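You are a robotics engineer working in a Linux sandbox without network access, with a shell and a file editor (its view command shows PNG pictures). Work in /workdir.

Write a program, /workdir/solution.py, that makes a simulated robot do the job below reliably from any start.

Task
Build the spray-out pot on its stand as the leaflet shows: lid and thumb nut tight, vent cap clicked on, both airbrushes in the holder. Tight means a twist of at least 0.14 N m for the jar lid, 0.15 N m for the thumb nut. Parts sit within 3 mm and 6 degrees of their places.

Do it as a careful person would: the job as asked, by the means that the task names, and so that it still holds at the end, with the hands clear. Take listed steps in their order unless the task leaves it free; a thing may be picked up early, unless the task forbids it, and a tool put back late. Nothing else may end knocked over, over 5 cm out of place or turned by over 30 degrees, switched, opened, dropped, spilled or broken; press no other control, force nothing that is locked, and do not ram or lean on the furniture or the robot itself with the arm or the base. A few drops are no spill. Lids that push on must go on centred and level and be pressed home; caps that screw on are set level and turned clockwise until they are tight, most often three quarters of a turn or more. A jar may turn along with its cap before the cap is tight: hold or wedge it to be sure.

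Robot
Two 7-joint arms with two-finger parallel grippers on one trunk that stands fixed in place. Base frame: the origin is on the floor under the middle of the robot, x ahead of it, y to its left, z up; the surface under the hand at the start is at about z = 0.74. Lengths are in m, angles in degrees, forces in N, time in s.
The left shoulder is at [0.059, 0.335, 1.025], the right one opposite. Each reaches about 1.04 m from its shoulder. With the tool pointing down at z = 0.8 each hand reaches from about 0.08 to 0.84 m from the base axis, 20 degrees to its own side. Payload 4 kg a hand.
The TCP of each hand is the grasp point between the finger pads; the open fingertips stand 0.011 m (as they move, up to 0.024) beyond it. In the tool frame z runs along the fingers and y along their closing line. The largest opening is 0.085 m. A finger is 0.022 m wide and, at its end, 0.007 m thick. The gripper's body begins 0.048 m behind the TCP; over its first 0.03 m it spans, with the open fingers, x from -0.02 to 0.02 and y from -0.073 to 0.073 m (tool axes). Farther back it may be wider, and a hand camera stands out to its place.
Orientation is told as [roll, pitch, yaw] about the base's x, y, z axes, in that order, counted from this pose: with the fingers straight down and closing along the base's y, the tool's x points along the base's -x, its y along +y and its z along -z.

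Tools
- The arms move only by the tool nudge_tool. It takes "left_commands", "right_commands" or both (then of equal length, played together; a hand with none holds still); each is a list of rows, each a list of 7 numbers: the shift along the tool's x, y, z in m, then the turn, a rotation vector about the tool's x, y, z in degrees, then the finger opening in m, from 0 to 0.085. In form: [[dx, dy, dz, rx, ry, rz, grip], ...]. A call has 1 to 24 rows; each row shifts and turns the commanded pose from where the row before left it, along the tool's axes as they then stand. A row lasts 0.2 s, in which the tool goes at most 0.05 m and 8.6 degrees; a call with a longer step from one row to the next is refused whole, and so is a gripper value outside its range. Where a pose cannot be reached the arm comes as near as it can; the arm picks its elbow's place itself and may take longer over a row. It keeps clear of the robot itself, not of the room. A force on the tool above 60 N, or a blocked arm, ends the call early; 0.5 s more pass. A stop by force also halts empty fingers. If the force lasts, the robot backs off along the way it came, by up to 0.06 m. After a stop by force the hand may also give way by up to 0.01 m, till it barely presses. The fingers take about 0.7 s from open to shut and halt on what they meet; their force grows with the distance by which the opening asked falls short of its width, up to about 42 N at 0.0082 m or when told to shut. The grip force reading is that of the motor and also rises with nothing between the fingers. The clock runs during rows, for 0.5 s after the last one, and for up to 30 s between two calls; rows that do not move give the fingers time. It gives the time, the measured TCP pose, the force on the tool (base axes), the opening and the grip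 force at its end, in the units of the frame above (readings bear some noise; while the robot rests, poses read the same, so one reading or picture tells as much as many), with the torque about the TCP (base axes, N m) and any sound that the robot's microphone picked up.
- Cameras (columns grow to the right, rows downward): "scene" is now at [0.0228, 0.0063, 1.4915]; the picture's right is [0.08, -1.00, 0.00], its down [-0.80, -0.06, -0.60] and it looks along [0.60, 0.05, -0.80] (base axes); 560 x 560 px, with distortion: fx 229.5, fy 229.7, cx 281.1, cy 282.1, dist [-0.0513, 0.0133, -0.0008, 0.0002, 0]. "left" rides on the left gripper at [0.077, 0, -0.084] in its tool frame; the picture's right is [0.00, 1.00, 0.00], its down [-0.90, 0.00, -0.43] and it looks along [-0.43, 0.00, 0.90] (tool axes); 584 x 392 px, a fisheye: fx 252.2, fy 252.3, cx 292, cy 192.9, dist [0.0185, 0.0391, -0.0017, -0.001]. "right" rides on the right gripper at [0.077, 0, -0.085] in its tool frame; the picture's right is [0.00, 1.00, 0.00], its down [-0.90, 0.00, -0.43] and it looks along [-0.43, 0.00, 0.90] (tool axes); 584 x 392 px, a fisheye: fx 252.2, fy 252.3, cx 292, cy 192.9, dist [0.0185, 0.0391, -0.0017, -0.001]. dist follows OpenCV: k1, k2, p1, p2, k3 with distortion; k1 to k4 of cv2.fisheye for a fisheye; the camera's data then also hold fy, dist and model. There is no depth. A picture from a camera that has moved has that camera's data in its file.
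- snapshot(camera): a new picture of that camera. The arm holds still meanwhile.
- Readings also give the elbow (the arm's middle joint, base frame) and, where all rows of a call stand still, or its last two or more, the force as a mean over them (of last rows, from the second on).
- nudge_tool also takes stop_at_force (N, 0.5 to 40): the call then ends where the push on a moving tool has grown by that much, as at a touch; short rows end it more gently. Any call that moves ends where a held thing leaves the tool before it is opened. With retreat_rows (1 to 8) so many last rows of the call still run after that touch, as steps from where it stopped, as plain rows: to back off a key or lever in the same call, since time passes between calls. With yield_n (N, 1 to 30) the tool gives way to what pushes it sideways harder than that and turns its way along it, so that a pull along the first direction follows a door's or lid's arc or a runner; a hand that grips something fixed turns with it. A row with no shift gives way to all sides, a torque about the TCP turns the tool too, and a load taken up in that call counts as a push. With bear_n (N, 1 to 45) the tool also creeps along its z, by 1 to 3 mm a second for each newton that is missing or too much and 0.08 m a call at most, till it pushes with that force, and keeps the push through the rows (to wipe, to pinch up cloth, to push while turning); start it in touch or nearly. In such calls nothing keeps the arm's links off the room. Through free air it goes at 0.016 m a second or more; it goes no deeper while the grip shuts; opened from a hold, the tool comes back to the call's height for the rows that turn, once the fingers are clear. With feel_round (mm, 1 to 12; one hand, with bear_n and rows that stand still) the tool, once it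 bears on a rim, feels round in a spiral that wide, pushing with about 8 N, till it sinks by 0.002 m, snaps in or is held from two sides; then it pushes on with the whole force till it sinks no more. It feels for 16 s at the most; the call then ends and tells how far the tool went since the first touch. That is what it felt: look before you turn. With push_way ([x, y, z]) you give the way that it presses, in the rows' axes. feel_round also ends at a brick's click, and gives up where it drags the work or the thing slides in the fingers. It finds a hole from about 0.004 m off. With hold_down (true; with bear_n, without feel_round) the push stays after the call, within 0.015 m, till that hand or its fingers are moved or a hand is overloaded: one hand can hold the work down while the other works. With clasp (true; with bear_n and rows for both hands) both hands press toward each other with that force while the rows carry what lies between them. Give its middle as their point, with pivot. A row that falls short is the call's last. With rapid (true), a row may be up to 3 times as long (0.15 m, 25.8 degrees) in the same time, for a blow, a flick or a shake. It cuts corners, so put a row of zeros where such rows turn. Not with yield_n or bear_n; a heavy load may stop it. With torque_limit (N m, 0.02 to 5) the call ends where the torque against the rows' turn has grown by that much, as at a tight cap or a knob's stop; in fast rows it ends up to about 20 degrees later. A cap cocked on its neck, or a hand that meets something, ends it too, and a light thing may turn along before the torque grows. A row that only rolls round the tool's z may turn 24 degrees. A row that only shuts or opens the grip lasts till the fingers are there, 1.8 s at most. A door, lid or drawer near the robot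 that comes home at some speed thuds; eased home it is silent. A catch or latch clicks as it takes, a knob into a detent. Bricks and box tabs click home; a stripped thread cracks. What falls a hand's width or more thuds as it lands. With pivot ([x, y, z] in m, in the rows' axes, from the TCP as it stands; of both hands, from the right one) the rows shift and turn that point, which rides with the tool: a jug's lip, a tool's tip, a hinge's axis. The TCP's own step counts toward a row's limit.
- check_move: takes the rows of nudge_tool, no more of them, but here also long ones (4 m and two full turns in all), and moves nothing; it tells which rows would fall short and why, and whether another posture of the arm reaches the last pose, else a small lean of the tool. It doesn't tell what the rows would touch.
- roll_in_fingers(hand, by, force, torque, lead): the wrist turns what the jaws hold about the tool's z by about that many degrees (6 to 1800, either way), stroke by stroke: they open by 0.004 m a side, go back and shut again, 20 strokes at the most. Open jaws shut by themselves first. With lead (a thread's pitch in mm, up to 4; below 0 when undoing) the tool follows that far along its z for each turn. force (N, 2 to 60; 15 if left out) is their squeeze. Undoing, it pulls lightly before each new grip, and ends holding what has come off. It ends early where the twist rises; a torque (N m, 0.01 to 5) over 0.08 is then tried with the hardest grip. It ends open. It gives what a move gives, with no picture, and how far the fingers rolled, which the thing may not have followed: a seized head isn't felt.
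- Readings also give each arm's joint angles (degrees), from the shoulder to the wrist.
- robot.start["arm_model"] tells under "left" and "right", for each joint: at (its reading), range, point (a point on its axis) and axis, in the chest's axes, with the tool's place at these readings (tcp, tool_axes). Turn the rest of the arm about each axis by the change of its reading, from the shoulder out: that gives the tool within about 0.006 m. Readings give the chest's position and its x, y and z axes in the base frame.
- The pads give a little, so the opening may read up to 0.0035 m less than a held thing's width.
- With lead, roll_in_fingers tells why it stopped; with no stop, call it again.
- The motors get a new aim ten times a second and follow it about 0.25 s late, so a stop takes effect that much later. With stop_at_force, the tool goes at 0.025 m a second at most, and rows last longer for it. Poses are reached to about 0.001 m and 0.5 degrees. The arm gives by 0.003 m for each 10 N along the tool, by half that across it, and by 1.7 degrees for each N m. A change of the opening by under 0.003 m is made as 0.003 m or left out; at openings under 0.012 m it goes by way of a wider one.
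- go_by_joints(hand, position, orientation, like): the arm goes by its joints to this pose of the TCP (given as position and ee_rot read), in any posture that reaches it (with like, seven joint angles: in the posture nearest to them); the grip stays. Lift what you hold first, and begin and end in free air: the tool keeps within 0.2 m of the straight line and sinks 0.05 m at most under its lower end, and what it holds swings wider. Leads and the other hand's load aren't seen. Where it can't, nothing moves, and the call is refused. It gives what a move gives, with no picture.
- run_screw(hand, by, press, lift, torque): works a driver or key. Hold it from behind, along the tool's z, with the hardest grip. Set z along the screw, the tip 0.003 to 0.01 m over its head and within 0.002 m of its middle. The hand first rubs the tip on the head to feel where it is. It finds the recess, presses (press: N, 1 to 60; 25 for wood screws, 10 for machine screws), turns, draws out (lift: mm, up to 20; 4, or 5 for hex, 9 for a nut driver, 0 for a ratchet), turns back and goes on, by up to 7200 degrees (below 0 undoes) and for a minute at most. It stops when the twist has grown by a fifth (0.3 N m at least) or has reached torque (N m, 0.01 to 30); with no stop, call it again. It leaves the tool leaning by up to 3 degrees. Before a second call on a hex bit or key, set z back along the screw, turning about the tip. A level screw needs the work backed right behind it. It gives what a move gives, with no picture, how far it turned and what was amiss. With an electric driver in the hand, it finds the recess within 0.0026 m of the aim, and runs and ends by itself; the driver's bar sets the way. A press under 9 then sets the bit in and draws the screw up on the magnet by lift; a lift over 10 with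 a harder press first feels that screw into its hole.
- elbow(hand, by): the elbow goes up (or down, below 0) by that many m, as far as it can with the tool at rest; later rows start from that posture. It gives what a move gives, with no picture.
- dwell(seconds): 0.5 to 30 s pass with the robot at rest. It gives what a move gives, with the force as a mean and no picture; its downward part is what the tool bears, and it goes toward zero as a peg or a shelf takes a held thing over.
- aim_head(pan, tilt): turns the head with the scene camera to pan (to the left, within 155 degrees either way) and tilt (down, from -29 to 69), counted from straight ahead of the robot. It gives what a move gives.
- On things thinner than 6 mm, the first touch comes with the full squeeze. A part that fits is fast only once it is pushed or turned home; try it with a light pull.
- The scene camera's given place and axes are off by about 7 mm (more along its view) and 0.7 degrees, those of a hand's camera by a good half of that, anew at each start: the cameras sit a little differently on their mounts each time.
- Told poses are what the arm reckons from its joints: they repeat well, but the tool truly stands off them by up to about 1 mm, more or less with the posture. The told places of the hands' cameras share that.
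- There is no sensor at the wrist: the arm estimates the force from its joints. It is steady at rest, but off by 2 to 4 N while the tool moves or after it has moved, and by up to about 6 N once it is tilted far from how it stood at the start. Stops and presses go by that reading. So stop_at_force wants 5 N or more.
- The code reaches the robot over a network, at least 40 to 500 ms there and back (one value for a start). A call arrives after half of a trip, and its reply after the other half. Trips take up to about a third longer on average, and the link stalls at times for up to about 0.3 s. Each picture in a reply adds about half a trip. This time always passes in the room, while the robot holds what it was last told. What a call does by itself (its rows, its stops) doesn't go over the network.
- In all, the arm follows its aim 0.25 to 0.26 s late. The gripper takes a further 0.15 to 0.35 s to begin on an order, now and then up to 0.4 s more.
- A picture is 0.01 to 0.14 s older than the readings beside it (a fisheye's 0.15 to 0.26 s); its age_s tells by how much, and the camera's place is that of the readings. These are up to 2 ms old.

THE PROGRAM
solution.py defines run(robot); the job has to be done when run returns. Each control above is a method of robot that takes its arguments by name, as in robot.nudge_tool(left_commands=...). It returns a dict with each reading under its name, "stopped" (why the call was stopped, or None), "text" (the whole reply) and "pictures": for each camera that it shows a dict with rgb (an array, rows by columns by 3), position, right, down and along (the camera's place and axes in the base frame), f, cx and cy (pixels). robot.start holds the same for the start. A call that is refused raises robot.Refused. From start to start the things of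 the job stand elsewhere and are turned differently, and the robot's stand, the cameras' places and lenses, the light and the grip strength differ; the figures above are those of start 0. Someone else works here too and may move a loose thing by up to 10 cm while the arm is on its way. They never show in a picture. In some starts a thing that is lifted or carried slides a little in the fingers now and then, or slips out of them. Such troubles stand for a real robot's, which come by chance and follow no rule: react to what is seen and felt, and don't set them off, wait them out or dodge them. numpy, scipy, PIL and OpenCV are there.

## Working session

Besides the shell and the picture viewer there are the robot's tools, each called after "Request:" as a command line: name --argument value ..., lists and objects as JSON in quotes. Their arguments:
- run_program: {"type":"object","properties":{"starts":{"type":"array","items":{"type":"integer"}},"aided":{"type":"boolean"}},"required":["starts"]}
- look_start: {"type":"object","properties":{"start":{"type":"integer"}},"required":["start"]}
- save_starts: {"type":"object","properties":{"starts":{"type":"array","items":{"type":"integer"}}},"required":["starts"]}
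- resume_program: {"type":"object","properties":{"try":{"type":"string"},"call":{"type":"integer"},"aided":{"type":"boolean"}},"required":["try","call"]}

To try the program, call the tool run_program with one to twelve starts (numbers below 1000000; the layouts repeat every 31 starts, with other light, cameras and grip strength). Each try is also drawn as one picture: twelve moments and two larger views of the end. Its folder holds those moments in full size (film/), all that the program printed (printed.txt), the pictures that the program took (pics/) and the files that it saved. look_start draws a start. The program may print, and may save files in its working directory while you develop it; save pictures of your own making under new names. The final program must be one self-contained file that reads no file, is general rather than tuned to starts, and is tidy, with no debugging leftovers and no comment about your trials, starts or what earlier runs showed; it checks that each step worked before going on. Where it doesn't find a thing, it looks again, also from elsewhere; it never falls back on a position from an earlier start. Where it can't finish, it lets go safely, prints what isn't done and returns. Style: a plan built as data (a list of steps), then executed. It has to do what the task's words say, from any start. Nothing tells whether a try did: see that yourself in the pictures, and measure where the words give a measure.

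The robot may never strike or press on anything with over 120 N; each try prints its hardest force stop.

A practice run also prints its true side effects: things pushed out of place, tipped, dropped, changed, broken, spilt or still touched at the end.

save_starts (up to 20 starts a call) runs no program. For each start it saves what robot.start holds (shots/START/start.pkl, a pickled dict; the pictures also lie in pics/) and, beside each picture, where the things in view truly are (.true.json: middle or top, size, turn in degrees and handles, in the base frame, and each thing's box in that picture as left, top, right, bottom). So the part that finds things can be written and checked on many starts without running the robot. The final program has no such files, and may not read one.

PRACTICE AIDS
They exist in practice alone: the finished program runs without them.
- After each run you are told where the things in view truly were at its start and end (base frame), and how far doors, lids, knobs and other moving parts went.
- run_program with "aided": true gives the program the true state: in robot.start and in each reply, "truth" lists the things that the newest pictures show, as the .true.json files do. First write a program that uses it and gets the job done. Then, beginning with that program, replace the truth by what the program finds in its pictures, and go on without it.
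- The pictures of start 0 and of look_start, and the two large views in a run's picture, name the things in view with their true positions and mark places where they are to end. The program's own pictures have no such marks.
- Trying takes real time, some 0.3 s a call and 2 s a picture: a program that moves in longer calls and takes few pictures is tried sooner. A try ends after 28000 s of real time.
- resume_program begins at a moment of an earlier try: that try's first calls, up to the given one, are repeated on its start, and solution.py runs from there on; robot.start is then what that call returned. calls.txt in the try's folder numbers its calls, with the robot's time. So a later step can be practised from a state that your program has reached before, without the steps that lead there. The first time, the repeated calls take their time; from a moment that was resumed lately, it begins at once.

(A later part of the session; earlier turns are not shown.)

```bash
cd /workdir; cat src/e_arm.py src/f_work.py
```

```text
# ---------------------------------------------------------------- the arms

UPPER_ARM, FOREARM, WRIST = 0.4208, 0.3143, 0.3095
ROWS_PER_CALL = 24
HOME_JOINTS = [-25, 20, -30, 100, 10, 65, 120]


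class Trouble(Exception):
    """Something did not go as it should."""


def between(start, goal, share):
    """The pose that lies this share of the straight way from start to goal."""
    rot = Rotation.from_rotvec(share * rotvec(goal[:3, :3] @ start[:3, :3].T), degrees=True).as_matrix()
    return frame(start[:3, 3] + share * (goal[:3, 3] - start[:3, 3]), rot @ start[:3, :3])


def backed(tool, distance):
    return shifted(tool, -distance * tool[:3, 2])


def clearance(movers, obstacles):
    """The least distance of some things from others; beyond 3 cm it is not told."""
    least = 0.03
    for mover in movers:
        points = mover.skin
        for obstacle in obstacles:
            skin = obstacle.skin
            near = np.all((points > skin.min(0) - 0.03) & (points < skin.max(0) + 0.03), axis=1)
            if near.any():
                close = np.all((skin > points[near].min(0) - 0.03) & (skin < points[near].max(0) + 0.03), axis=1)
                least = min([least, obstacle.distance(points[near]).min(), *mover.distance(skin[close])])
    return least


class Arm:
    """One arm. Its aim is where the tool is believed to be under the pose last commanded."""

    def __init__(self, robot, name):
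        self.robot, self.name, self.side = robot, name, 1 if name == "left" else -1
        chest = frame(robot.start["chest position"], np.array(robot.start["chest axes"]).T)
        self.shoulder = apply(chest, (0.059, 0.335 * self.side, 0))
        self.home = frame((0.36, 0.42 * self.side, 1.03), turn(Z, 70 * self.side) @ DOWN)
        self.mount, self.gain, self.shunned = np.eye(4), np.ones(3), []
        self.load, self.hold, self.width, self.heard = None, None, 0.0, ""
        self.note(robot.start)
        self.aim, self.asked = self.pose, min(self.opening, FULL_OPENING)

    def note(self, reply):
        """Take in the readings of a reply. Tells why the call was stopped, if it was."""
        attitude = Rotation.from_euler("xyz", reply[self.name + "_ee_rot"], degrees=True).as_matrix() @ DOWN
        self.pose = frame(reply[self.name + "_position"], attitude)
        self.opening, self.text = reply[self.name + "_opening"], reply["text"]
        self.heard += str(reply.get("heard", ""))
        return reply["stopped"]

    def believe(self, aim):
        self.aim = aim
        if self.load:
            self.load.pose = aim @ self.hold

    def body(self, pose=None, opening=None):
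        """The hand, and what it holds, as they stand or would stand at a pose."""
        pose = self.aim if pose is None else pose
        hand = Thing("hand", hand_shape(round((self.opening if opening is None else opening) / MM)), pose)
        return [hand, self.load.at(pose @ self.hold)] if self.load else [hand]

    def posture(self, pose):
        """With the elbow up: the wrist's distance from the shoulder, its bend (below 0 if it is bent
        backwards) and its roll from its stop."""
        wrist = apply(pose, -WRIST * Z) - self.shoulder
        reach, out = norm(wrist), unit(wrist)
        along = (UPPER_ARM ** 2 - FOREARM ** 2 + reach ** 2) / (2 * reach)
        forearm = wrist - along * out - math.sqrt(max(UPPER_ARM ** 2 - along ** 2, 0)) * unit(Z - out * out[2])
        backwards = angle(np.cross(forearm, pose[:3, 2]), np.cross(Z, out)) > 125
        return reach, angle(forearm, pose[:3, 2]) * (-1) ** backwards, heading(-forearm @ pose[:3, :3]) % 360

    def strain(self, pose):
        """How awkward a pose is for the arm; infinite where it cannot be reached."""
        (reach, bend, roll), wrist = self.posture(pose), apply(pose, -WRIST * Z)
        across = -self.side * wrist[1]
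        if not (0.3 < reach < 0.719 and 18 < bend < 110 and 4 < roll < 356 and across < 0.24):
            return math.inf
        return sum(max(excess, 0) for excess in (
            (reach - 0.69) / 0.03, (bend - 95) / 15, (38 - bend) / 10, (abs(roll - 180) - 125) / 50, (across - 0.16) / 0.05,
            *[6 - norm(wrist - apply(failed, -WRIST * Z)) / 0.02 for failed in self.shunned]))

    def drawn_in(self, pose):
        """The pose, moved towards the shoulder if it is beyond reach."""
        inward = unit((self.shoulder - apply(pose, -WRIST * Z)) * (1, 1, 0))
        return shifted(pose, 1.1 * max(self.posture(pose)[0] - 0.72, 0) * inward)

    def way(self, start, goal, step=0.045, degrees=8.4):
        """Poses on the straight way to a goal, with the wrist rolling so that it keeps off its stop."""
        leaned = frame(goal[:3, 3], swing(start[:3, 2], goal[:3, 2]) @ start[:3, :3])
        distance, lean = gap(start, leaned)
        rolls = [self.posture(between(start, leaned, share))[2] for share in np.linspace(0, 1, 7)]
        roll = np.unwrap(rolls, period=360)[-1] - self.posture(goal)[2]
        if gap(start, goal)[1] < 5:
            roll = wrap(roll)
        count = max(1, math.ceil(distance / step), math.ceil(math.hypot(lean, roll) / degrees))
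        return [between(start, leaned, k / count) @ frame(rot=turn(Z, roll * k / count)) for k in range(1, count + 1)]

    def play(self, poses, **options):
        """Go through poses, one a row. Tells why the move was stopped, if it was."""
        for first in range(0, len(poses), ROWS_PER_CALL):
            chunk = poses[first:first + ROWS_PER_CALL]
            steps = [inverse(a) @ b for a, b in zip([self.aim] + chunk, chunk)]
            rows = [np.r_[step[:3, 3], rotvec(step[:3, :3]), self.asked].round(6).tolist() for step in steps]
            stopped = self.note(self.robot.nudge_tool(**{self.name + "_commands": rows}, **options))
            short = "out of reach" in self.text or gap(self.pose, chunk[-1])[0] > 0.012
            self.believe(self.pose if stopped or short or "bear_n" in options else between(chunk[-1], self.pose, 0.2))
            if self.load and (self.opening < 0.5 * self.width or "left the tool" in (stopped or "")):
                part, self.load = self.load, None
                part.doubtful = True
                raise Trouble(f"the {part.name} has slipped out of the fingers")
            if stopped or (short and "bear_n" not in options):
                return stopped or "it fell short"
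        return None

    def go(self, *goals, step=0.045):
        """Move through free air."""
        stops = [self.aim, *goals]
        stopped = self.play([pose for a, b in zip(stops, goals) for pose in self.way(a, b, step)])
        if stopped:
            self.shunned.append(goals[-1])
            raise Trouble(f"the {self.name} arm was stopped: {stopped}")

    def touch(self, goal, force, step=0.005):
        """Move slowly towards a goal. Tells whether the tool met something on the way."""
        return self.play(self.way(self.aim, goal, step), stop_at_force=force) is not None

    def press(self, force, **options):
        """Bear straight down, and ease off again."""
        down = (-Z @ self.aim[:3, :3]).round(4).tolist()
        self.play([self.aim] * 8, bear_n=force, push_way=down, **options)
        self.play([self.aim] * 8, bear_n=4, push_way=down)

    def jaws(self, opening):
        self.asked = float(np.clip(opening, 0, FULL_OPENING))
        self.play([self.aim])

    def grip(self, part, width):
        self.jaws(0)
        if abs(self.opening - width) > 0.004:
            part.doubtful = part.support is None
            raise Trouble(f"the fingers did not close on the {part.name}")
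        self.load, self.hold, self.width, self.heard = part, inverse(self.aim) @ part.pose, width, ""

    def roll(self, by, torque, pitch):
        """Turn what is between the fingers. Tells how far they rolled, and whether the twist rose to the torque."""
        lead = {"lead": pitch} if pitch else {}
        reply = self.robot.roll_in_fingers(hand=self.name, by=by, force=40, torque=round(torque, 3), **lead)
        stopped = self.note(reply) or ""
        self.believe(self.pose)
        self.asked = min(self.opening, FULL_OPENING)
        return math.copysign(reply.get("fingers rolled", 0), by), "torque asked" in stopped

    def rest(self, seconds=0.5):
        self.note(self.robot.dwell(seconds=seconds))

    def unfold(self):
        """Go home by the joints, into the posture that all other moves start from."""
        attitude = Rotation.from_matrix(self.home[:3, :3] @ DOWN).as_euler("xyz", degrees=True)
        stopped = self.note(self.robot.go_by_joints(hand=self.name, position=self.home[:3, 3].tolist(),
                                                    orientation=attitude.tolist(), like=HOME_JOINTS))
        self.believe(self.pose)
        if stopped:
            raise Trouble(f"the {self.name} arm was stopped: {stopped}")


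# ---------------------------------------------------------------- grasps and viewpoints

@dataclass
class Grasp:
    """Where the tool is in the frame of the part that it holds."""
    tool: np.ndarray
    width: float
    cost: float


def grasps(grips):
    for grip in grips:
        tip = fingertip(grip.width * MM)
        for azimuth, pitch in itertools.product(grip.azimuths, grip.pitches):
            side, rot = 1 if pitch >= 0 else -1, turn(Y, pitch) @ DOWN
            lowest_corner = np.array([side * (11 - 20 * min(abs(pitch), 90) / 90), 0, grip.floor]) * MM
            tool = frame(lowest_corner - rot @ (-side * 11 * MM, 0, tip), rot)
            yield Grasp(grip.base @ frame(rot=turn(Z, azimuth)) @ tool, grip.width * MM, grip.cost + abs(pitch) / 12)


@functools.lru_cache(maxsize=None)
def viewpoints():
    """Tool poses, as upright as may be, from which the camera has the origin well in view."""
    poses = []
    for distance, elevation, azimuth, yaw in itertools.product((0.17, 0.21, 0.26), (25, 40, 55, 75),
                                                               range(0, 360, 30), range(0, 360, 45)):
        eye, rot = turn(Z, azimuth) @ turn(Y, -elevation) @ X * distance, turn(Z, yaw) @ DOWN
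        gaze = rot @ turn(Y, -15) @ Z
        rot = turn(np.cross(eye, gaze), max(angle(gaze, -eye) - 14, 0)) @ rot
        if rot[2, 2] < -0.6:
            poses.append(frame(eye - rot @ CAMERA[:3, 3], rot))
    return poses


# ---------------------------------------------------------------- moving, looking, picking up

SURVEY = [((0.08, 0.05), 0, -15, 0.22), ((0.15, 0.22), 20, 0, 0.25), ((-0.03, 0.26), 60, 22, 0.27),
          ((-0.06, 0.07), 115, 15, 0.25), ((-0.02, 0.14), 180, 5, 0.25)]
TRAVEL_MARGIN = 0.015


@dataclass
class Move:
    """How a part gets from where it is to a target."""
    cost: float
    arm: Arm
    grasp: Grasp
    opening: float
    target: np.ndarray


def standoff(part, grasp):
    """How far the hand has to back away for its fingers to be well clear of the part."""
    return fingertip(0.012) - apply(inverse(grasp), part.shape.corners)[:, 2].min() + 0.018


class Worker:
    """The robot at the bench."""

    def __init__(self, robot):
        self.robot, self.bench = robot, Bench()
        self.arms = [Arm(robot, name) for name in HANDS]

    def other(self, arm):
        return self.arms[arm is self.arms[0]]

    def carrier(self, part):
        return next((arm for arm in self.arms if arm.load is part), None)

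    def room(self, arm, pose, opening=None, without=()):
        """Clearance of a hand and its load from all else but the ground."""
        return clearance(arm.body(pose, opening), self.bench.obstacles(arm.load, *without) + self.other(arm).body())

    def route(self, arm, start, goal):
        """The lowest way between two poses that is clear: the share of the wanted room that it has, and its corners."""
        def room(pose):
            reach, bend, _ = arm.posture(pose)
            return min(self.room(arm, pose), self.bench.height(arm.body(pose))) if reach < 0.727 and bend > 8 else 0

        ends, best = (start, goal), (0.0, [])
        far = norm((goal - start)[:2, 3]) > 0.04 or gap(*ends)[1] > 25
        for level in (0, 0.045, 0.07, 0.095, 0.12, 0.145, 0.17, 0.2, 0.24)[far:]:
            lifts = [level + TABLE_HEIGHT - min(thing.skin[:, 2].min() for thing in arm.body(end)) for end in ends]
            up, over = (arm.drawn_in(shifted(end, Z * lift)) if lift > 0.004 else end for end, lift in zip(ends, lifts))
            legs = [(start, up, room(start)), (up, over, 1 if far else min(map(room, ends))), (over, goal, room(goal))]
            share = min(room(pose) / np.clip(0.85 * need, MM, TRAVEL_MARGIN)
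                        for a, b, need in legs if a is not b for pose in arm.way(a, b, 0.02, 12))
            if share > best[0]:
                best = min(share, 1), [b for a, b, _ in legs if a is not b]
            if share >= 1:
                break
        return best

    def travel(self, arm, goal):
        """Take the hand to a pose, by way of its home if need be."""
        share, corners = self.route(arm, arm.aim, goal)
        if share < 0.6:
            (out, there), (back, onward) = self.route(arm, arm.aim, arm.home), self.route(arm, arm.home, goal)
            if min(out, back) > share:
                share, corners = min(out, back), there + onward
        if share < 0.3:
            raise Trouble(f"the {arm.name} hand has no clear way")
        arm.go(*corners, step=0.035 if arm.load else 0.047)

    def park(self, arm):
        if gap(arm.aim, arm.home)[0] > 0.01:
            self.travel(arm, arm.home)

    def look(self, arm, register=True):
        arm.rest()
        picture = self.robot.snapshot(camera=arm.name)["pictures"][arm.name]
        view = View(picture, arm, arm.opening, self.other(arm).body()[:1])
        if register:
            self.bench.balance(view)
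            self.bench.register(view)
            arm.believe(view.tool)
        return view

    def look_at(self, thing, arms, earlier=(), elevation=45, distance=0.17):
        """Take a picture of a thing with one of these arms, from another side than the earlier views."""
        options, centre = [], thing.centre
        for arm, pose in itertools.product(arms, viewpoints()):
            eye, pose = apply(pose, CAMERA[:3, 3]), shifted(pose, centre)
            apart = arm.side * (apply(pose, -WRIST * Z) - apply(self.other(arm).aim, -WRIST * Z))[1]
            cost = arm.strain(pose) if apart > 0.2 else math.inf
            if cost < math.inf:
                cost += abs(90 - angle(eye, Z) - elevation) / 20 + abs(norm(eye) - distance) / 0.06
                cost += angle(pose[:3, 2], -Z) / 40 + norm((pose - arm.aim)[:3, 3]) / 0.3
                cost += abs(arm.posture(pose)[2] - arm.posture(arm.aim)[2]) / 150
                cost += sum(max(65 - angle(eye, view.pose[:3, 3] - centre), 0) / 15 for view in earlier)
                options.append((cost, arm, pose))
        best, points = (math.inf, None, None), thing.skin[::3]
        for cost, arm, pose in sorted(options, key=lambda option: option[0]):
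            if cost >= best[0]:
                break
            eye, hand = apply(pose, CAMERA[:3, 3]), self.other(arm).body()[:1]
            cost += 6 * (1 - in_sight(points, eye, self.bench.things(thing) + hand).mean())
            if (cost < best[0] and self.room(arm, pose) > 0.025 and self.bench.height(arm.body(pose)) > 0.045):
                best = cost, arm, pose
        if best[1] is None:
            raise Trouble(f"there is no view of the {thing.name}")
        self.travel(*best[1:])
        return self.look(best[1])

    def both_views(self, arm, part):
        """A picture from a hand that is over a part, and one from the side with the other hand."""
        views, other = [self.look(arm)], self.other(arm)
        ahead = apply(inverse(other.aim @ CAMERA), part.centre)
        if other.load or (norm(ahead) < 0.23 and angle(ahead, Z) < 32):
            return views + [self.look(other)]
        return views + [self.look_at(part, [other], views, elevation=30)]

    def tour(self, register):
        """Pictures of the whole board from many sides, with each hand."""
        views = []
        for arm in self.arms:
            self.park(self.other(arm))
            for (x, y), yaw, pitch, distance in SURVEY:
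                target = apply(self.bench.board.pose, (x, y * arm.side, 0))
                for lean in range(0, 60, 2):
                    rot = turn(np.cross(target - arm.shoulder, Z), lean) @ turn(Z, yaw * arm.side) @ turn(Y, pitch) @ DOWN
                    pose = frame(target - rot @ apply(CAMERA, distance * Z), rot)
                    while pose[2, 3] < TABLE_HEIGHT + 0.145 or self.room(arm, pose) < 0.02:
                        pose = shifted(pose, 0.005 * Z)
                    if arm.posture(pose)[0] < 0.715:
                        break
                if arm.strain(pose) < math.inf:
                    self.travel(arm, pose)
                    views.append(self.look(arm, register))
        return views

    def survey(self):
        """Find the board, calibrate the hands' cameras on it and find the parts."""
        bench, views = self.bench, []
        for arm in self.arms:
            arm.unfold()
        for x, y in ((0.5, 0.2), (0.4, 0.4), (0.6, 0.15)):
            for arm in self.arms:
                arm.go(frame((x, y * arm.side, TABLE_HEIGHT + 0.28), turn(Z, 20 * arm.side) @ DOWN))
                views.append(self.look(arm, register=False))
            if bench.find_board(views):
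                break
        else:
            raise Trouble("the board with the stand is not to be seen")
        for view in views:
            bench.balance(view)
        bench.find_leaflet(views)
        bench.parts["post"].pose = bench.board.pose @ frame(POST_STORE)
        views += self.tour(register=False)
        if not bench.calibrate(views):
            raise Trouble("the pictures of the stand do not agree")
        bench.find_leaflet(views)
        for part in bench.parts.values():
            bench.find(part, views)

    def search(self, part):
        """Find a part again: on what is under its last place, or near there, or anywhere on the bench."""
        bench, part.support = self.bench, None
        if part.pose is not None:
            while min(clearance([part], bench.obstacles(part)), bench.height([part])) > 2 * MM:
                part.pose = shifted(part.pose, -2 * MM * Z)
            views = []
            for elevation, distance in ((70, 0.26), (50, 0.21), (50, 0.21), (40, 0.21)):
                views.append(self.look_at(part, self.arms, views, elevation, distance))
            if bench.find(part, views):
                return
            bench.track(part, views, leeway(3, 4), leeway(10, 30))
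            if agreement(part, views, bench.things(part)) > part.seen_from:
                part.doubtful = False
                return
        part.pose = None
        views = self.tour(register=True)
        for loose in bench.parts.values():
            if loose.support is None and (loose.doubtful or not bench.shows(loose, views)):
                bench.find(loose, views)
        if part.doubtful:
            raise Trouble(f"the {part.name} is not to be seen")

    def choose(self, part, targets, lean=180):
        """The best way to take a part to one of the targets, the hand leaning there by no more than lean."""
        bench, carrier = self.bench, self.carrier(part)
        options = [(0, carrier, Grasp(inverse(carrier.hold), carrier.width, 0))] if carrier else []
        for arm, grasp in itertools.product(self.arms * (not carrier), list(grasps(part.grips))):
            take = part.pose @ grasp.tool
            if take[2, 2] < -0.3:
                cost = grasp.cost + max(arm.strain(take), arm.strain(backed(take, 0.05))) + angle(take[:3, 2], -Z) / 40
                options.append((cost + max(-arm.side * (take[1, 3] + targets[0][1, 3]), -0.1) / 0.2, arm, grasp))
        best, obstacles = Move(math.inf, None, None, 0, None), bench.obstacles(part)

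        def crowding(arm, poses, opening):
            hands = [arm.body(pose, opening)[0] for pose in poses]
            room = clearance(hands, obstacles) if bench.height(hands[:1]) > 0.4 * MM else 0
            return 4 * float(ramp(room, 0.012, 0)) ** 2 if room > 1.2 * MM else math.inf

        for cost, arm, grasp in sorted(options, key=lambda option: option[0]):
            if cost >= best.cost:
                break
            strains = [max(arm.strain(t @ grasp.tool), arm.strain(shifted(t, 0.04 * Z) @ grasp.tool))
                       if angle((t @ grasp.tool)[:3, 2], -Z) <= lean else math.inf for t in targets]
            if cost + min(strains) >= best.cost:
                continue
            take, extra, opening = part.pose @ grasp.tool, 0, 0
            if not carrier:
                if clearance(arm.body(take, grasp.width + 0.003)[:1], [part]) < -0.3 * MM:
                    continue
                approach = [backed(take, back) for back in (0, 0.025, 0.05)]
                extra, opening = min((crowding(arm, approach, grasp.width + spare) + (0.022 - spare) / 0.012,
                                      grasp.width + spare) for spare in (0.022, 0.012))
            roll = arm.posture(take)[2]
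            costs = [cost + extra + strain + abs(arm.posture(t @ grasp.tool)[2] - roll) / 200 + abs(roll - arm.posture(arm.aim)[2]) / 300
                     for strain, t in zip(strains, targets)]
            for k in np.argsort(costs):
                if costs[k] >= best.cost:
                    break
                give = targets[k] @ grasp.tool
                total = costs[k] + 0.5 * crowding(arm, [give, backed(give, 0.03)], grasp.width + 0.012)
                if total < best.cost:
                    best = Move(total, arm, grasp, opening, targets[k])
        return best if best.arm else None

    def pick(self, part, move):
        """Look at the part from just over it, close on it and lift it."""
        arm, bench, grasp = move.arm, self.bench, move.grasp
        self.park(self.other(arm))
        if arm.load is part:
            return
        arm.jaws(move.opening)
        self.travel(arm, backed(part.pose @ grasp.tool, standoff(part, grasp.tool)))
        view, before = self.look(arm), part.pose
        bench.follow(part, [view], leeway((4, 4, 0.2), (0.3, 0.3, 4)), COARSE + FINE)
        if not bench.shows(part, [view]) or gap(before, part.pose)[0] > 0.005:
            part.pose, part.doubtful = before, True
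            raise Trouble(f"the {part.name} is no longer where it was")
        take = part.pose @ grasp.tool
        arm.go(backed(take, standoff(part, grasp.tool) - 0.012))
        if arm.touch(take, 9) and gap(arm.aim, take)[0] > 0.003:
            part.doubtful = True
            raise Trouble(f"the fingers met something on their way to the {part.name}")
        arm.grip(part, grasp.width)
        arm.hold = inverse(grasp.tool)
        lift = 0.02
        while lift < 0.06 and clearance(arm.body(shifted(arm.aim, lift * Z))[1:], bench.obstacles(part)) < 0.006:
            lift += 0.008
        arm.go(shifted(arm.aim, lift * Z), step=0.008)

    def release(self, arm):
        part, arm.load = arm.load, None
        arm.jaws(arm.opening + 0.012)
        arm.go(arm.drawn_in(backed(arm.aim, standoff(part, inverse(arm.hold)))), step=0.012)

    def free_places(self, part):
        """Roomy places on the board that are handy and not far from a part."""
        bench = self.bench
        places = apply(bench.board.pose, grid(BOARD_LOW + 0.035, BOARD_HIGH - 0.035, 0.02).reshape(-1, 3))
        skin = np.vstack([thing.skin for thing in bench.obstacles(part)])
        room = np.linalg.norm((places[:, None] - skin)[..., :2], axis=2).min(1) - part.shape.radius
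        room[bench.stand.distance(places + 0.005 * Z) < 0] = 0
        strain = [min(arm.strain(frame(p + 0.08 * Z, turn(Z, 180) @ DOWN)) for arm in self.arms) for p in places]
        cost = 6 * ramp(room, 0.06, 0) + strain + np.linalg.norm(places - part.centre, axis=1) / 0.2
        for _ in range(3):
            place = places[cost.argmin()]
            cost += 3 * (np.linalg.norm(places - place, axis=1) < 0.1)
            yield place

    def set_aside(self, part):
        """Put a part on a free place of the board, upright if that can be done, to take it anew from there."""
        bench, places = self.bench, list(self.free_places(part))
        choices = [[bench.board.pose @ store for store in part.stores]]
        choices += [[bench.lowered(part.shape, turn(Z, yaw) @ rest @ turn(Z, spin), place) for yaw in range(0, 360, 45)
                     for spin in range(0, 360, part.period or 90 if abs(rest[2, 2]) < 0.99 else 360)]
                    for rest in part.rests for place in places]
        for targets in choices:
            targets = [t for t in targets if clearance([part.at(t)], bench.things(part, bench.board)) > 0.005]
            move = self.choose(part, targets) if targets else None
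            if move:
                break
        else:
            raise Trouble(f"the {part.name} cannot be taken to a better place")
        self.pick(part, move)
        arm, give = move.arm, move.target @ move.grasp.tool
        self.travel(arm, shifted(give, 0.035 * Z))
        arm.touch(shifted(give, -0.006 * Z), 6, 0.003)
        part.doubtful = True
        self.release(arm)

    def recover(self):
        """Bring both hands into the clear. They keep hold of loose parts only."""
        for arm in sorted(self.arms, key=lambda a: -a.aim[2, 3]):
            arm.rest()
            arm.believe(arm.pose)
            if self.bench.board.pose is None:
                continue
            if arm.load and arm.load.support:
                self.release(arm)
            goal, way = arm.aim, Z if arm.load else -arm.aim[:3, 2]
            while min(self.room(arm, goal), self.bench.height(arm.body(goal))) < 0.012 and gap(goal, arm.aim)[0] < 0.055:
                goal = shifted(goal, 0.01 * way)
            if goal is not arm.aim:
                if not arm.load:
                    arm.jaws(arm.opening + 0.012 * (arm.asked < 0.001))
                arm.go(goal, step=0.01)
```

```bash
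cd /workdir; cat src/g_job.py; cat dev/rec.py dev/x1.py dev/mk.sh dev/rs.py dev/lg.sh dev/ed.py dev/h.py
```

```text
# ---------------------------------------------------------------- fitting the parts

SNUG_TORQUE = 0.42


@dataclass
class Thread:
    pitch: float
    turns: float
    torque: float


@dataclass
class Seat:
    """Where a part is set down: at a place (mm) in the frame of its support, entered from depth mm above.
    A threaded part goes on from there as it is turned."""
    part: str
    support: str
    place: tuple
    depth: float
    thread: Thread = None


class Fitter(Worker):
    """The skills that the leaflet calls for."""

    def support(self, seat):
        return self.bench.parts.get(seat.support, self.bench.stand)

    def target(self, seat):
        support = self.support(seat).pose
        return frame(apply(support, np.array(seat.place) * MM), turn(Z, heading((support + self.bench.stand.pose)[:3, 0])))

    def proud(self, seat):
        """How many mm a part stands above its seat."""
        return (self.bench.parts[seat.part].pose - self.target(seat))[2, 3] / MM

    def measure(self, arm, seat, near, far):
        """Look with both hands at a part that is at its seat or just over it."""
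        bench, part, support = self.bench, self.bench.parts[seat.part], self.support(seat)
        views = self.both_views(arm, part)
        if support is not bench.stand:
            bench.follow(support, views, leeway((0.7, 0.7, 0.1), (0.3, 0.3, 2)), FINE)
        if not bench.track(part, views, near, far):
            part.doubtful = True
            raise Trouble(f"the {part.name} is not seen where it should be")

    def insert(self, arm, seat, yaw):
        """Bring the held part over its seat, see how it sits in the fingers, and feel it home."""
        part, hold = arm.load, arm.hold

        def tool(height):
            return self.target(seat) @ frame(height * MM * Z, turn(Z, yaw)) @ inverse(arm.hold)

        self.travel(arm, tool(seat.depth + 22))
        arm.go(tool(seat.depth + 12))
        axes = arm.aim[:3, :3]
        self.measure(arm, seat, leeway((1, 0.3, 1), (0.3, 0.7, 0.3), axes), leeway((4, 0.5, 4), (1, 12, 1), axes))
        arm.hold = inverse(arm.aim) @ part.pose
        if np.any(np.greater(gap(hold, arm.hold), (0.004, 8))):
            raise Trouble(f"the {part.name} has slid in the fingers")
        arm.go(tool(seat.depth + 3))
        arm.touch(tool(-5), 6, 0.002)
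        if self.proud(seat) > 2.2:
            arm.press(10, feel_round=3)
        if self.proud(seat) > 3.5:
            raise Trouble(f"the {part.name} does not go home")

    def check(self, arm, seat):
        """See whether a part sits in its place, and note it if so."""
        part = self.bench.parts[seat.part]
        part.support = None
        self.measure(arm, seat, leeway((1.5, 1.5, 1), (1, 1, 4)), leeway(6, 15))
        target = self.target(seat)
        pose = squared(part.pose, target, 0 if seat.thread else part.period)
        if np.all(np.less(gap(pose, target), (0.003, 5))):
            part.support = self.support(seat)
            part.pose = squared(part.pose, target, part.period)

    def put(self, seat):
        """Set a part into its seat, in stages where one grasp will not do."""
        part = self.bench.parts[seat.part]
        for _ in range(5):
            if part.support:
                return
            if part.doubtful and self.carrier(part):
                self.set_aside(part)
            if part.doubtful:
                self.search(part)
            target = self.target(seat)
            move = self.choose(part, alike(target, 0 if seat.thread else part.period), 15 if seat.thread else 100)
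            if part.shape is BRUSH and part.pose[2, 2] < 0.8:
                staged = self.choose(part, alike(target, 0))
                move = staged if move is None or move.cost > staged.cost + 2.5 else move
            if move is None:
                self.set_aside(part)
                continue
            self.pick(part, move)
            self.insert(move.arm, seat, heading((inverse(target) @ move.target)[:3, 0]))
            self.release(move.arm)
            self.check(move.arm, seat)
        if not part.support:
            raise Trouble(f"the {part.name} does not sit in its place")

    def review(self, seat):
        """Look once more at a fitted part, and set it right if it has been disturbed."""
        part = self.bench.parts[seat.part]
        if part.support:
            self.check(self.look_at(part, self.arms, elevation=65).arm, seat)
        self.put(seat)

    def overhead(self, arm, part):
        """How awkward it is for an arm to work on a part from straight above."""
        pose = frame(part.centre + 0.055 * Z, turn(Z, 180) @ DOWN)
        return arm.strain(pose) + arm.posture(pose)[0]

    def station(self, arm, part, by=0):
        """Where to grasp an upright part from above so that the wrist has room to turn by some degrees."""
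        upright = frame(part.pose[:3, 3], turn(Z, heading(part.pose[:3, 0])))

        def cost(pose):
            roll = arm.posture(pose)[2]
            ends = np.array([roll, roll - np.clip(by, -170, 170)])
            return abs(roll - arm.posture(arm.aim)[2]) + 1000 * np.any(np.abs(ends - 192) > 150)

        return min((upright @ grasp.tool for grasp in grasps([replace(part.grips[0], pitches=(0,))])), key=cost)

    def straddle(self, arm, seat):
        """Bring the open fingers down on both sides of a fitted part."""
        part = self.bench.parts[seat.part]
        arm.jaws((part.grips[0].width + 17) * MM)
        self.travel(arm, backed(self.station(arm, part, 170), 0.035))
        self.measure(arm, seat, leeway((1, 1, 0.5), (0.5, 0.5, 4)), leeway(3, 4))
        if arm.touch(self.station(arm, part, 170), 9):
            raise Trouble(f"the fingers met something on their way to the {part.name}")

    def twist(self, arm, seat, by, torque, pitch=0.0):
        """Turn a straddled part clockwise. Tells whether the twist rose to the torque."""
        part, thread = self.bench.parts[seat.part], seat.thread
        arm.jaws((part.grips[0].width + 17) * MM)
        arm.go(self.station(arm, part, by))
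        rolled, tight = arm.roll(by, torque, pitch)
        height = np.clip(self.proud(seat) - abs(pitch) * rolled / 360, -thread.pitch * thread.turns, 0)
        part.pose = shifted(part.pose, (height - self.proud(seat)) * MM * Z) @ frame(rot=turn(Z, -rolled))
        self.measure(arm, seat, leeway((1, 1, 0.5), (0.5, 0.5, 8)), leeway(3, 4))
        return tight

    def screw_down(self, arm, seat):
        """Run a part down its thread, snug it, and try that it withstands the twist that is asked."""
        part, thread = self.bench.parts[seat.part], seat.thread
        stroke, proof = 170 if part.period else 900, thread.torque + 0.04
        self.straddle(arm, seat)
        for _ in range(math.ceil(360 * (thread.turns + 0.5) / stroke)):
            if self.twist(arm, seat, stroke, proof, thread.pitch):
                break
        if self.proud(seat) > 2.4 - thread.pitch * thread.turns:
            self.twist(arm, seat, -150, SNUG_TORQUE)
            raise Trouble(f"the {part.name} does not run down its thread")
        self.twist(arm, seat, 30, SNUG_TORQUE)
        if not any(self.twist(arm, seat, 20, proof) for _ in range(3)):
            raise Trouble(f"the {part.name} does not come tight")
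        arm.go(backed(arm.aim, 0.035), step=0.012)

    def steady_jar(self):
        """Take hold of the jar from the side, under its lid, with the arm that is less fit to turn the lid."""
        jar, lid, options = self.bench.parts["jar"], self.bench.parts["lid"], []
        for arm, grasp in itertools.product(self.arms, list(grasps([JAR_SIDE_GRIP]))):
            poses = [backed(shifted(grasp.tool, jar.pose[:3, 3]), back) for back in (0, 0.025, 0.05)]
            cost = max(map(arm.strain, poses)) + 2 * self.overhead(self.other(arm), lid)
            if cost < math.inf:
                room = clearance([arm.body(pose, FULL_OPENING)[0] for pose in poses], self.bench.obstacles(jar))
                cost += angle(grasp.tool[:3, 2], -arm.side * Y) / 60 + 10 * float(ramp(room, 0.008, 0))
                options.append((cost, room, arm, grasp))
        _, room, arm, grasp = min(options, key=lambda option: option[0], default=(0, 0, None, None))
        if room < 0.002:
            raise Trouble("the jar cannot be held from any side")
        self.park(self.other(arm))
        arm.jaws(0.08)
        self.travel(arm, backed(shifted(grasp.tool, jar.pose[:3, 3]), 0.05))
        self.look(arm)
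        if arm.touch(shifted(grasp.tool, jar.pose[:3, 3]), 9):
            raise Trouble("the fingers met something on their way to the jar")
        arm.grip(jar, grasp.width)
        return arm

    def tighten_lid(self, seat):
        holder = self.steady_jar()
        self.screw_down(self.other(holder), seat)
        self.release(holder)

    def handier(self, part):
        """The arm that is better placed to work on a part from above; the other makes room."""
        arm = min(self.arms, key=lambda a: self.overhead(a, part) + 2 * norm(a.aim[:2, 3] - part.centre[:2]))
        if norm(arm.aim[:2, 3] - part.centre[:2]) > 0.03:
            self.park(self.other(arm))
        return arm

    def tighten_nut(self, seat):
        self.screw_down(self.handier(self.bench.parts[seat.part]), seat)

    def face_port(self, seat):
        """Turn the shut jar in its ring, clockwise only, until the lid's port looks to the front."""
        lid = self.bench.parts[seat.part]
        arm = self.handier(lid)
        self.straddle(arm, seat)
        for _ in range(6):
            off = heading((inverse(self.bench.stand.pose) @ lid.pose)[:3, 0])
            if abs(off) < 4.5:
                arm.go(backed(arm.aim, 0.035), step=0.012)
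                return
            self.twist(arm, seat, float(np.clip(off % 360, 6, 170)), SNUG_TORQUE)
        raise Trouble("the jar does not turn in its ring")

    def click_on(self, seat):
        """Press on the cap with the fingertips, harder each time, until it snaps."""
        cap = self.bench.parts[seat.part]
        self.put(seat)
        arm = self.handier(cap)
        arm.jaws(0.012)
        top = apply(cap.pose, 2 * cap.shape.centre)
        pose = frame(top + fingertip(0.012) * Z, self.station(arm, cap)[:3, :3])
        self.travel(arm, backed(pose, 0.012))
        arm.touch(backed(pose, -0.004), 6, 0.002)
        for force in (15, 25, 35, 45):
            arm.press(force)
            clicked = any("snap" in listener.heard for listener in self.arms)
            if clicked:
                break
        arm.go(backed(pose, 0.02), step=0.008)
        self.check(arm, seat)
        if not (clicked and cap.support):
            raise Trouble(f"the {cap.name} does not click on")

    def withdraw(self):
        """Put down what is still held and take both hands away."""
        for arm in self.arms:
            if arm.load:
                self.set_aside(arm.load)
        for arm in sorted(self.arms, key=lambda a: -a.aim[2, 3]):
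            self.park(arm)

    def carry_out(self, step):
        """Do a step, starting it afresh after any trouble. Tells whether it got done."""
        for arm in self.arms:
            arm.shunned.clear()
        for attempt in range(ATTEMPTS):
            try:
                if attempt:
                    self.recover()
                step.skill(self, *step.arguments)
                return True
            except (Trouble, self.robot.Refused) as trouble:
                print(f"{step.words}: {trouble}")
        return False


# ---------------------------------------------------------------- the plan

ATTEMPTS = 8


@dataclass
class Step:
    words: str
    skill: object
    arguments: tuple = ()


JAR_SEAT = Seat("jar", "stand", (0, 62, 12), 15)
GUARD_SEAT = Seat("splash guard", "jar", (0, 0, 42), 27)
LID_SEAT = Seat("lid", "jar", (0, 0, 62.5), 18, Thread(pitch=3, turns=1.5, torque=0.14))
FILTER_SEAT = Seat("filter", "lid", (0, 0, 27.3), 5)
CAP_SEAT = Seat("vent cap", "lid", (0, 0, 28), 15)
POST_SEAT = Seat("post", "stand", (0, -58, 12), 26)
BAR_SEAT = Seat("holder bar", "post", (0, 0, 85), 23)
NUT_SEAT = Seat("thumb nut", "post", (0, 0, 103), 5, Thread(pitch=1, turns=6, torque=0.15))
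INNER_SEAT = Seat("first airbrush", "holder bar", (0, 40, 32), 17)
OUTER_SEAT = Seat("second airbrush", "holder bar", (0, -40, 32), 17)

PLAN = [
    Step("find the stand and the parts", Fitter.survey),
    Step("set the jar into the stand's ring", Fitter.put, (JAR_SEAT,)),
    Step("hang the splash guard into the jar", Fitter.put, (GUARD_SEAT,)),
    Step("set the lid on the jar", Fitter.put, (LID_SEAT,)),
    Step("screw the lid tight", Fitter.tighten_lid, (LID_SEAT,)),
    Step("turn the lid's port to the front", Fitter.face_port, (LID_SEAT,)),
    Step("set the filter into the lid", Fitter.put, (FILTER_SEAT,)),
    Step("click the vent cap on", Fitter.click_on, (CAP_SEAT,)),
    Step("set the post into its socket", Fitter.put, (POST_SEAT,)),
    Step("set the holder bar on the post", Fitter.put, (BAR_SEAT,)),
    Step("set the thumb nut on the stud", Fitter.put, (NUT_SEAT,)),
    Step("screw the thumb nut tight", Fitter.tighten_nut, (NUT_SEAT,)),
    Step("set the first airbrush into the holder", Fitter.put, (INNER_SEAT,)),
    Step("set the second airbrush into the holder", Fitter.put, (OUTER_SEAT,)),
    Step("see that the first airbrush still sits right", Fitter.review, (INNER_SEAT,)),
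]
LET_GO = [Step("free the hands", Fitter.recover), Step("take the hands away", Fitter.withdraw)]


def run(robot):
    fitter = Fitter(robot)
    left_over = list(itertools.dropwhile(fitter.carry_out, PLAN))
    left_over += [step for step in LET_GO if not fitter.carry_out(step)]
    print("Not done: " + "; ".join(step.words for step in left_over) if left_over else "The pot is built.")


# ======================= DEV WRAPPER =======================
import pickle, time as _time, traceback, base64, zlib
np.set_printoptions(precision=4,suppress=True,linewidth=200)
TN={'post':'square post','lid':'jar lid','filter':'vent filter','first airbrush':'red-handled airbrush','second airbrush':'red-handled airbrush','stand':'pot stand'}
STD=('time','left_','right_','chest','head pan')
LOG=[]
def log(*a): LOG.append(' '.join(str(x) for x in a))
class Rec:
    def __init__(s,robot,n0=0): s.r=robot; s.start=robot.start; s.Refused=robot.Refused; s.calls=[('start',{},s.pack(robot.start))]; s.truth=[]; s.n=n0; s.t=0
    def pack(s,r):
        r=dict(r)
        if r.get('pictures'): r['pictures']={c:{**p,'rgb':cv2.imencode('.png',np.asarray(p['rgb']),[cv2.IMWRITE_PNG_COMPRESSION,1])[1].tobytes()} for c,p in r['pictures'].items()}
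        return r
    def __getattr__(s,name):
        def call(**kw):
            s.n+=1
            try: r=getattr(s.r,name)(**kw)
            except s.Refused as e:
                s.calls.append((name,kw,str(e))); log(f'  #{s.n}',name,'REFUSED',e); raise
            s.calls.append((name,kw,s.pack(r)))
            if name=='snapshot': s.truth=r.get('truth',[]); log(f'  #{s.n} snap',kw['camera']); return r
            s.t=r.get('time',s.t)
            extra=' | '.join(l for l in r['text'].split('\n') if not l.startswith(STD) and 'joints allow' not in l).replace("; the commanded pose now lies on the row's line, as far along as the tool got",'').replace('the force on the tool changed by as much as was asked','TOUCH').replace('; the commanded pose is now the measured one','')
            h=kw.get('hand') or ('left' if 'left_commands' in kw else 'right' if 'right_commands' in kw else None)
            if h and 'time' in r:
                rows=kw.get(h+'_commands',[]); o={k:v for k,v in kw.items() if 'commands' not in k and k not in('hand','push_way','like','position','orientation')}
                log(f"  #{s.n} t{r['time']} {name[:5]} {h[0]} n{len(rows)}",o or '',r[h+'_position'],r[h+'_ee_rot'],'F',r[h+'_wrist_force'],'T',r[h+'_torque'],'op',r[h+'_opening'],r[h+'_grip_force'],extra)
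            elif extra.strip(): log(f'  #{s.n}',name,extra)
            return r
        return call
def truth_of(rec,th):
    c=[t for t in rec.truth if t['name']==TN.get(th.name,th.name)]
    if not c or th.pose is None: return ''
    t=min(c,key=lambda t:norm(t['centre']-th.centre)); return f"err {np.round((th.centre-t['centre'])*1000,1)} true tilt {t['tilt']} yaw {t['yaw']}"
def describe(th): return 'none' if th.pose is None else f"{np.round(th.pose[:3,3]*1000,1)} tilt {angle(th.pose[:3,2],Z):.1f} yaw {heading(th.pose[:3,0]):.1f}"
def after(cls,name,fn):
    old=getattr(cls,name)
    def new(self,*a,**k):
        t=_time.process_time(); r=old(self,*a,**k); fn(self,r,_time.process_time()-t,*a,**k); return r
    setattr(cls,name,new)
REC=None
def instrument():
    old=Bench.trial
    def trial(b,*a): r=old(b,*a); TR.append(r[0]); return r
    Bench.trial=trial; TR=[]
    def fnd(b,r,t,p,v,*a,**k): log('FIND',p.name,r,describe(p),[round(x,2) for x in sorted(TR)[::-1][:3]],truth_of(REC,p),f'{t:.1f}s'); TR.clear()
    after(Bench,'find',fnd)
    after(Bench,'shows',lambda b,r,t,p,v: log('SHOWS',[f.name for f in traceback.extract_stack() if f.name in('pick','insert','check','straddle','twist','search')][-1:],p.name,r,[round(agreement(p,[x],b.things(p)),2) for x in v[:3]],describe(p),truth_of(REC,p)))
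    after(Worker,'choose',lambda w,m,t,p,*a,**k: log('CHOOSE',p.name,m and f"{m.arm.name} cost {m.cost:.1f} open {m.opening:.3f} take-tilt {angle((p.pose@m.grasp.tool)[:3,2],-Z):.0f} give-tilt {angle((m.target@m.grasp.tool)[:3,2],-Z):.0f} tool {np.round(m.grasp.tool[:3,3]*1000,1)} postures {np.round(m.arm.posture(p.pose@m.grasp.tool),3)} {np.round(m.arm.posture(m.target@m.grasp.tool),3)}",f'{t:.1f}s'))
    oldt=Bench.track
    def track(b,p,*a):
        q=p.at(p.pose); t=_time.process_time(); r=oldt(b,p,*a); d=(p.centre-q.centre)*1000; e=rotvec(p.pose[:3,:3]@q.pose[:3,:3].T)
        CASES[-1].update(believed=q.pose,priors=a[1:])
        log('   JUMP' if norm(d)>2 or norm(e)>3 else '   moved',p.name,np.round(d,1),np.round(e,1),f'{_time.process_time()-t:.1f}s'); return r
    Bench.track=track
    after(Fitter,'check',lambda w,r,t,arm,seat: log('CHECK',seat.part,w.bench.parts[seat.part].support is not None,np.round((w.bench.parts[seat.part].pose-w.target(seat))[:3,3]*1000,1)))
    after(Fitter,'twist',lambda w,r,t,arm,seat,*a: log('TWIST',seat.part,r,'proud',round(w.proud(seat),1)))
    after(Fitter,'insert',lambda w,r,t,arm,seat,*a: log('INSERTED',seat.part,'proud',round(w.proud(seat),1)))
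_print=print
def print(*a): log('PRINT',*a); _print(*a)
def state(w):
    b=w.bench; al=[b.board,b.stand,b.leaflet,b.clutter,*b.parts.values()]
    return dict(poses={t.name:t.pose for t in al},doubt={p.name:p.doubtful for p in b.parts.values()},sup={p.name:p.support and p.support.name for p in b.parts.values()},arms=[dict(mount=a.mount,gain=a.gain,aim=a.aim,asked=a.asked,hold=a.hold,width=a.width,load=a.load and a.load.name) for a in w.arms])
def restore(w,s):
    b=w.bench; al={t.name:t for t in [b.board,b.stand,b.leaflet,b.clutter,*b.parts.values()]}
    for n,p in s['poses'].items(): al[n].pose=p
    for n,p in s['sup'].items(): al[n].support=al.get(p)
    for n in s['sup']: al[n].doubtful=s.get('doubt',{}).get(n,False)
    for a,d in zip(w.arms,s['arms']): a.__dict__.update(d); a.load=al.get(d['load'])
CASES=[]
def record_cases():
    old=View.__init__
    def init(v,*a,**k): old(v,*a,**k); v.n=len(REC.calls)-1
    View.__init__=init
    def case(kind):
        def f(b,r,t,p,views,*a,**k):
            CASES.append(dict(kind=kind,where=[f.name for f in traceback.extract_stack()][-4:-2],part=p.name,ok=r,truth=REC.truth,n=REC.n,poses={t.name:t.pose for t in b.things()},
              views=[dict(n=v.n,arm=v.arm.name,mount=v.arm.mount,slip=v.slip,gain=v.gain,opening=v.opening,others=[(o.pose,round(abs(o.shape.pieces[0].corners[:,1]).min()*2000)) for o in v.others]) for v in views]))
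        return f
    after(Bench,'shows',case('shows')); after(Bench,'find',case('find'))
RESUME=None; CK={}
def experiment(body):
    def run(robot):
        global REC
        REC=Rec(robot,RESUME[1] if RESUME else 0); instrument(); record_cases(); w=Fitter(REC)
        if RESUME: restore(w,RESUME[2])
        try: body(w); CK['end']=(REC.n,state(w))
        except Exception: log(traceback.format_exc()); print(traceback.format_exc()[-600:])
        finally:
            open('log.txt','w').write('\n'.join(LOG)+'\n')
            for n,o in (('calls',REC.calls),('cases',CASES),('ck',CK)): pickle.dump(o,open(n+'.pkl','wb'))
    return run
def mark(w,n): CK[n]=(REC.n,state(w)); log('=====',n,REC.n,'t',REC.t)
def true(w,arm,*names):
    for t in REC.snapshot(camera=arm.name)['truth']:
        if t['name'] in names: log('   TRUE',t['name'],t['centre'],t.get('yaw'),t.get('tilt'))
def whole(w,stop=None):
    k0=int(RESUME[0]) if RESUME else 0; ok=True
    for k,step in enumerate(PLAN[:stop]):
        if k<k0: continue
        mark(w,str(k)); log('STEP',step.words)
        if not w.carry_out(step): print('FAILED',step.words); ok=False; break
    mark(w,'99')
    for step in LET_GO:
        if not w.carry_out(step): print('FAILED',step.words)
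    T=REC.snapshot(camera='scene').get('truth',[])
    for t in T: log('END',t['name'],t['centre'],t.get('yaw'),t.get('tilt'))
    print('done' if ok else 'NOT DONE')
@experiment
def run(w): whole(w)
#!/bin/bash
cd /workdir; cat src/*.py dev/rec.py dev/$1 > solution.py; python3 -c "import solution"
# usage: rs.py run checkpoint script  -> solution.py with embedded state
import sys,pickle,base64,zlib,glob
n,st=pickle.load(open(f'/workdir/runs/{sys.argv[1]}/ck.pkl','rb'))[sys.argv[2]]
src=''.join(open(f).read() for f in sorted(glob.glob('/workdir/src/*.py')))+open('/workdir/dev/rec.py').read()
src+=f"\nRESUME=({sys.argv[2]!r},{n},pickle.loads(zlib.decompress(base64.b64decode({base64.b64encode(zlib.compress(pickle.dumps(st)))!r}))))\n"+open('/workdir/dev/'+sys.argv[3]).read()
open('/workdir/solution.py','w').write(src); compile(src,'s','exec'); print('call',n)
#!/bin/bash
# lg.sh RUN [from-step] [to-step]: compact log
awk -v a="${2:-0}" -v b="${3:-999}" '/^=====/{k=$2+0} k>=a&&k<=b' /workdir/runs/$1/log.txt | grep -v -e ' snap ' -e 'nudge . n[0-9]*  .*op [0-9.]* [0-9.]* $' -e '^   moved' -e "'stop_at_force': 9} .*op [0-9.]* [0-9.]* $" -e ^END -e ^STEP | sed -e 's/ T \[[^]]*\]//' -e 's/ postures.*//' | cut -c1-${W:-210}
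def sub(f,*pairs):
    import glob
    f=glob.glob('/workdir/src/'+f+'*')[0]; s=open(f).read()
    for a,b in zip(pairs[::2],pairs[1::2]):
        if isinstance(a,tuple):
            assert s.count(a[0])==1,(f,a[0],s.count(a[0])); i=s.index(a[0]); j=s.index(a[1],i+1) if a[1] else len(s); s=s[:i]+b+s[j:]
        else:
            assert s.count(a)==1,(f,a,s.count(a)); s=s.replace(a,b)
    open(f,'w').write(s)
import os; os.environ['OMP_NUM_THREADS']='1'; os.environ['OPENBLAS_NUM_THREADS']='1'
import glob, time, sys, pickle
import cam as C
for _f in sorted(glob.glob('/workdir/src/*.py')): exec(compile(open(_f).read(),_f,'exec'))
np.set_printoptions(precision=4,suppress=True,linewidth=170)
class FakeArm:
    def __init__(s,name): s.name=name; s.mount=np.eye(4); s.gain=np.ones(3)
def load(run):
    S=C.shots(run); arms={h:FakeArm(h) for h in HANDS}; T={}
    for c,r in S:
        for t in r.get('truth',[]): T[(t['name'],tuple(np.round(t['centre'],2)))]=t
    V=[View(r['pictures'][c],arms[c],r['state'][c+'_opening'] if 'state' in r else .085) for c,r in S]
    return S,V,arms,list(T.values())
def draw(view,things,others=(),scale=2,box=None,pads=False):
    im=cv2.resize(np.clip(view.image,0,255).astype(np.uint8),None,fx=scale,fy=scale,interpolation=cv2.INTER_CUBIC)
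    trs=[Trace(t,view,[o for o in list(others)+list(things) if o is not t]) for t in things]
    if pads: trs.append(Trace(Thing('pads',pad_marks(view.opening),view.tool),view,None))
    for tr in trs:
        if not len(tr.points): continue
        _,px,_,ac=tr.place()
        for p,a,o in zip((px+.5)*scale-.5,ac,tr.outline):
            cv2.circle(im,(int(p[0]*16),int(p[1]*16)),10,(0,255,0) if o else (255,0,255),-1,cv2.LINE_AA,4)
    return im
def crop(view,thing,others=(),size=300,extra=(),margin=1.25):
    px=view.project(thing.corners); c=(px.min(0)+px.max(0))/2; w=max(np.ptp(px,axis=0).max()*margin,30); sc=size/w
    M=np.array([[sc,0,size/2-c[0]*sc],[0,sc,size/2-c[1]*sc]])
    im=cv2.warpAffine(np.clip(view.image,0,255).astype(np.uint8),M,(size,size),flags=cv2.INTER_CUBIC)
    for t in [thing,*extra]:
        tr=Trace(t,view,[o for o in others if o is not t])
        if len(tr.points):
            _,px,_,ac=tr.place()
            for p,o in zip(px*sc+M[:,2],tr.outline): cv2.circle(im,(int(p[0]*16),int(p[1]*16)),12,(0,255,0) if o else (255,0,255),-1,cv2.LINE_AA,4)
    return im
from replay import unpack
TN={'post':'square post','lid':'jar lid','filter':'vent filter','first airbrush':'red-handled airbrush','second airbrush':'red-handled airbrush','stand':'pot stand'}
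def cases(run,pred=lambda c:True):
    f=f'/workdir/runs/{run}/cases.pkl'
    if not os.path.exists(f): f=f'/tmp/rp/{run}/cases.pkl'
    calls=pickle.load(open(f'/workdir/runs/{run}/calls.pkl','rb')); memo={}
    for c in pickle.load(open(f,'rb')):
        if not pred(c): continue
        b=Bench()
        for t in [b.board,b.stand,b.leaflet,b.clutter,*b.parts.values()]: t.pose=c['poses'].get(t.name)
        V=[]
        for d in c['views']:
            if d['n'] not in memo:
                a=FakeArm(d['arm']); a.mount=d['mount']; v=View(unpack(calls[d['n']][2])['pictures'][d['arm']],a,d['opening'],[Thing('hand',hand_shape(k),p) for p,k in d['others']])
                v.slip=d['slip']; v.gain=a.gain=d['gain']; v.image=(v.image*v.gain).astype(np.float32); v.n=d['n']; v.truth=calls[d['n']][2].get('truth',[]); memo[d['n']]=v
            V.append(memo[d['n']])
        yield c,b,b.parts[c['part']],V
```

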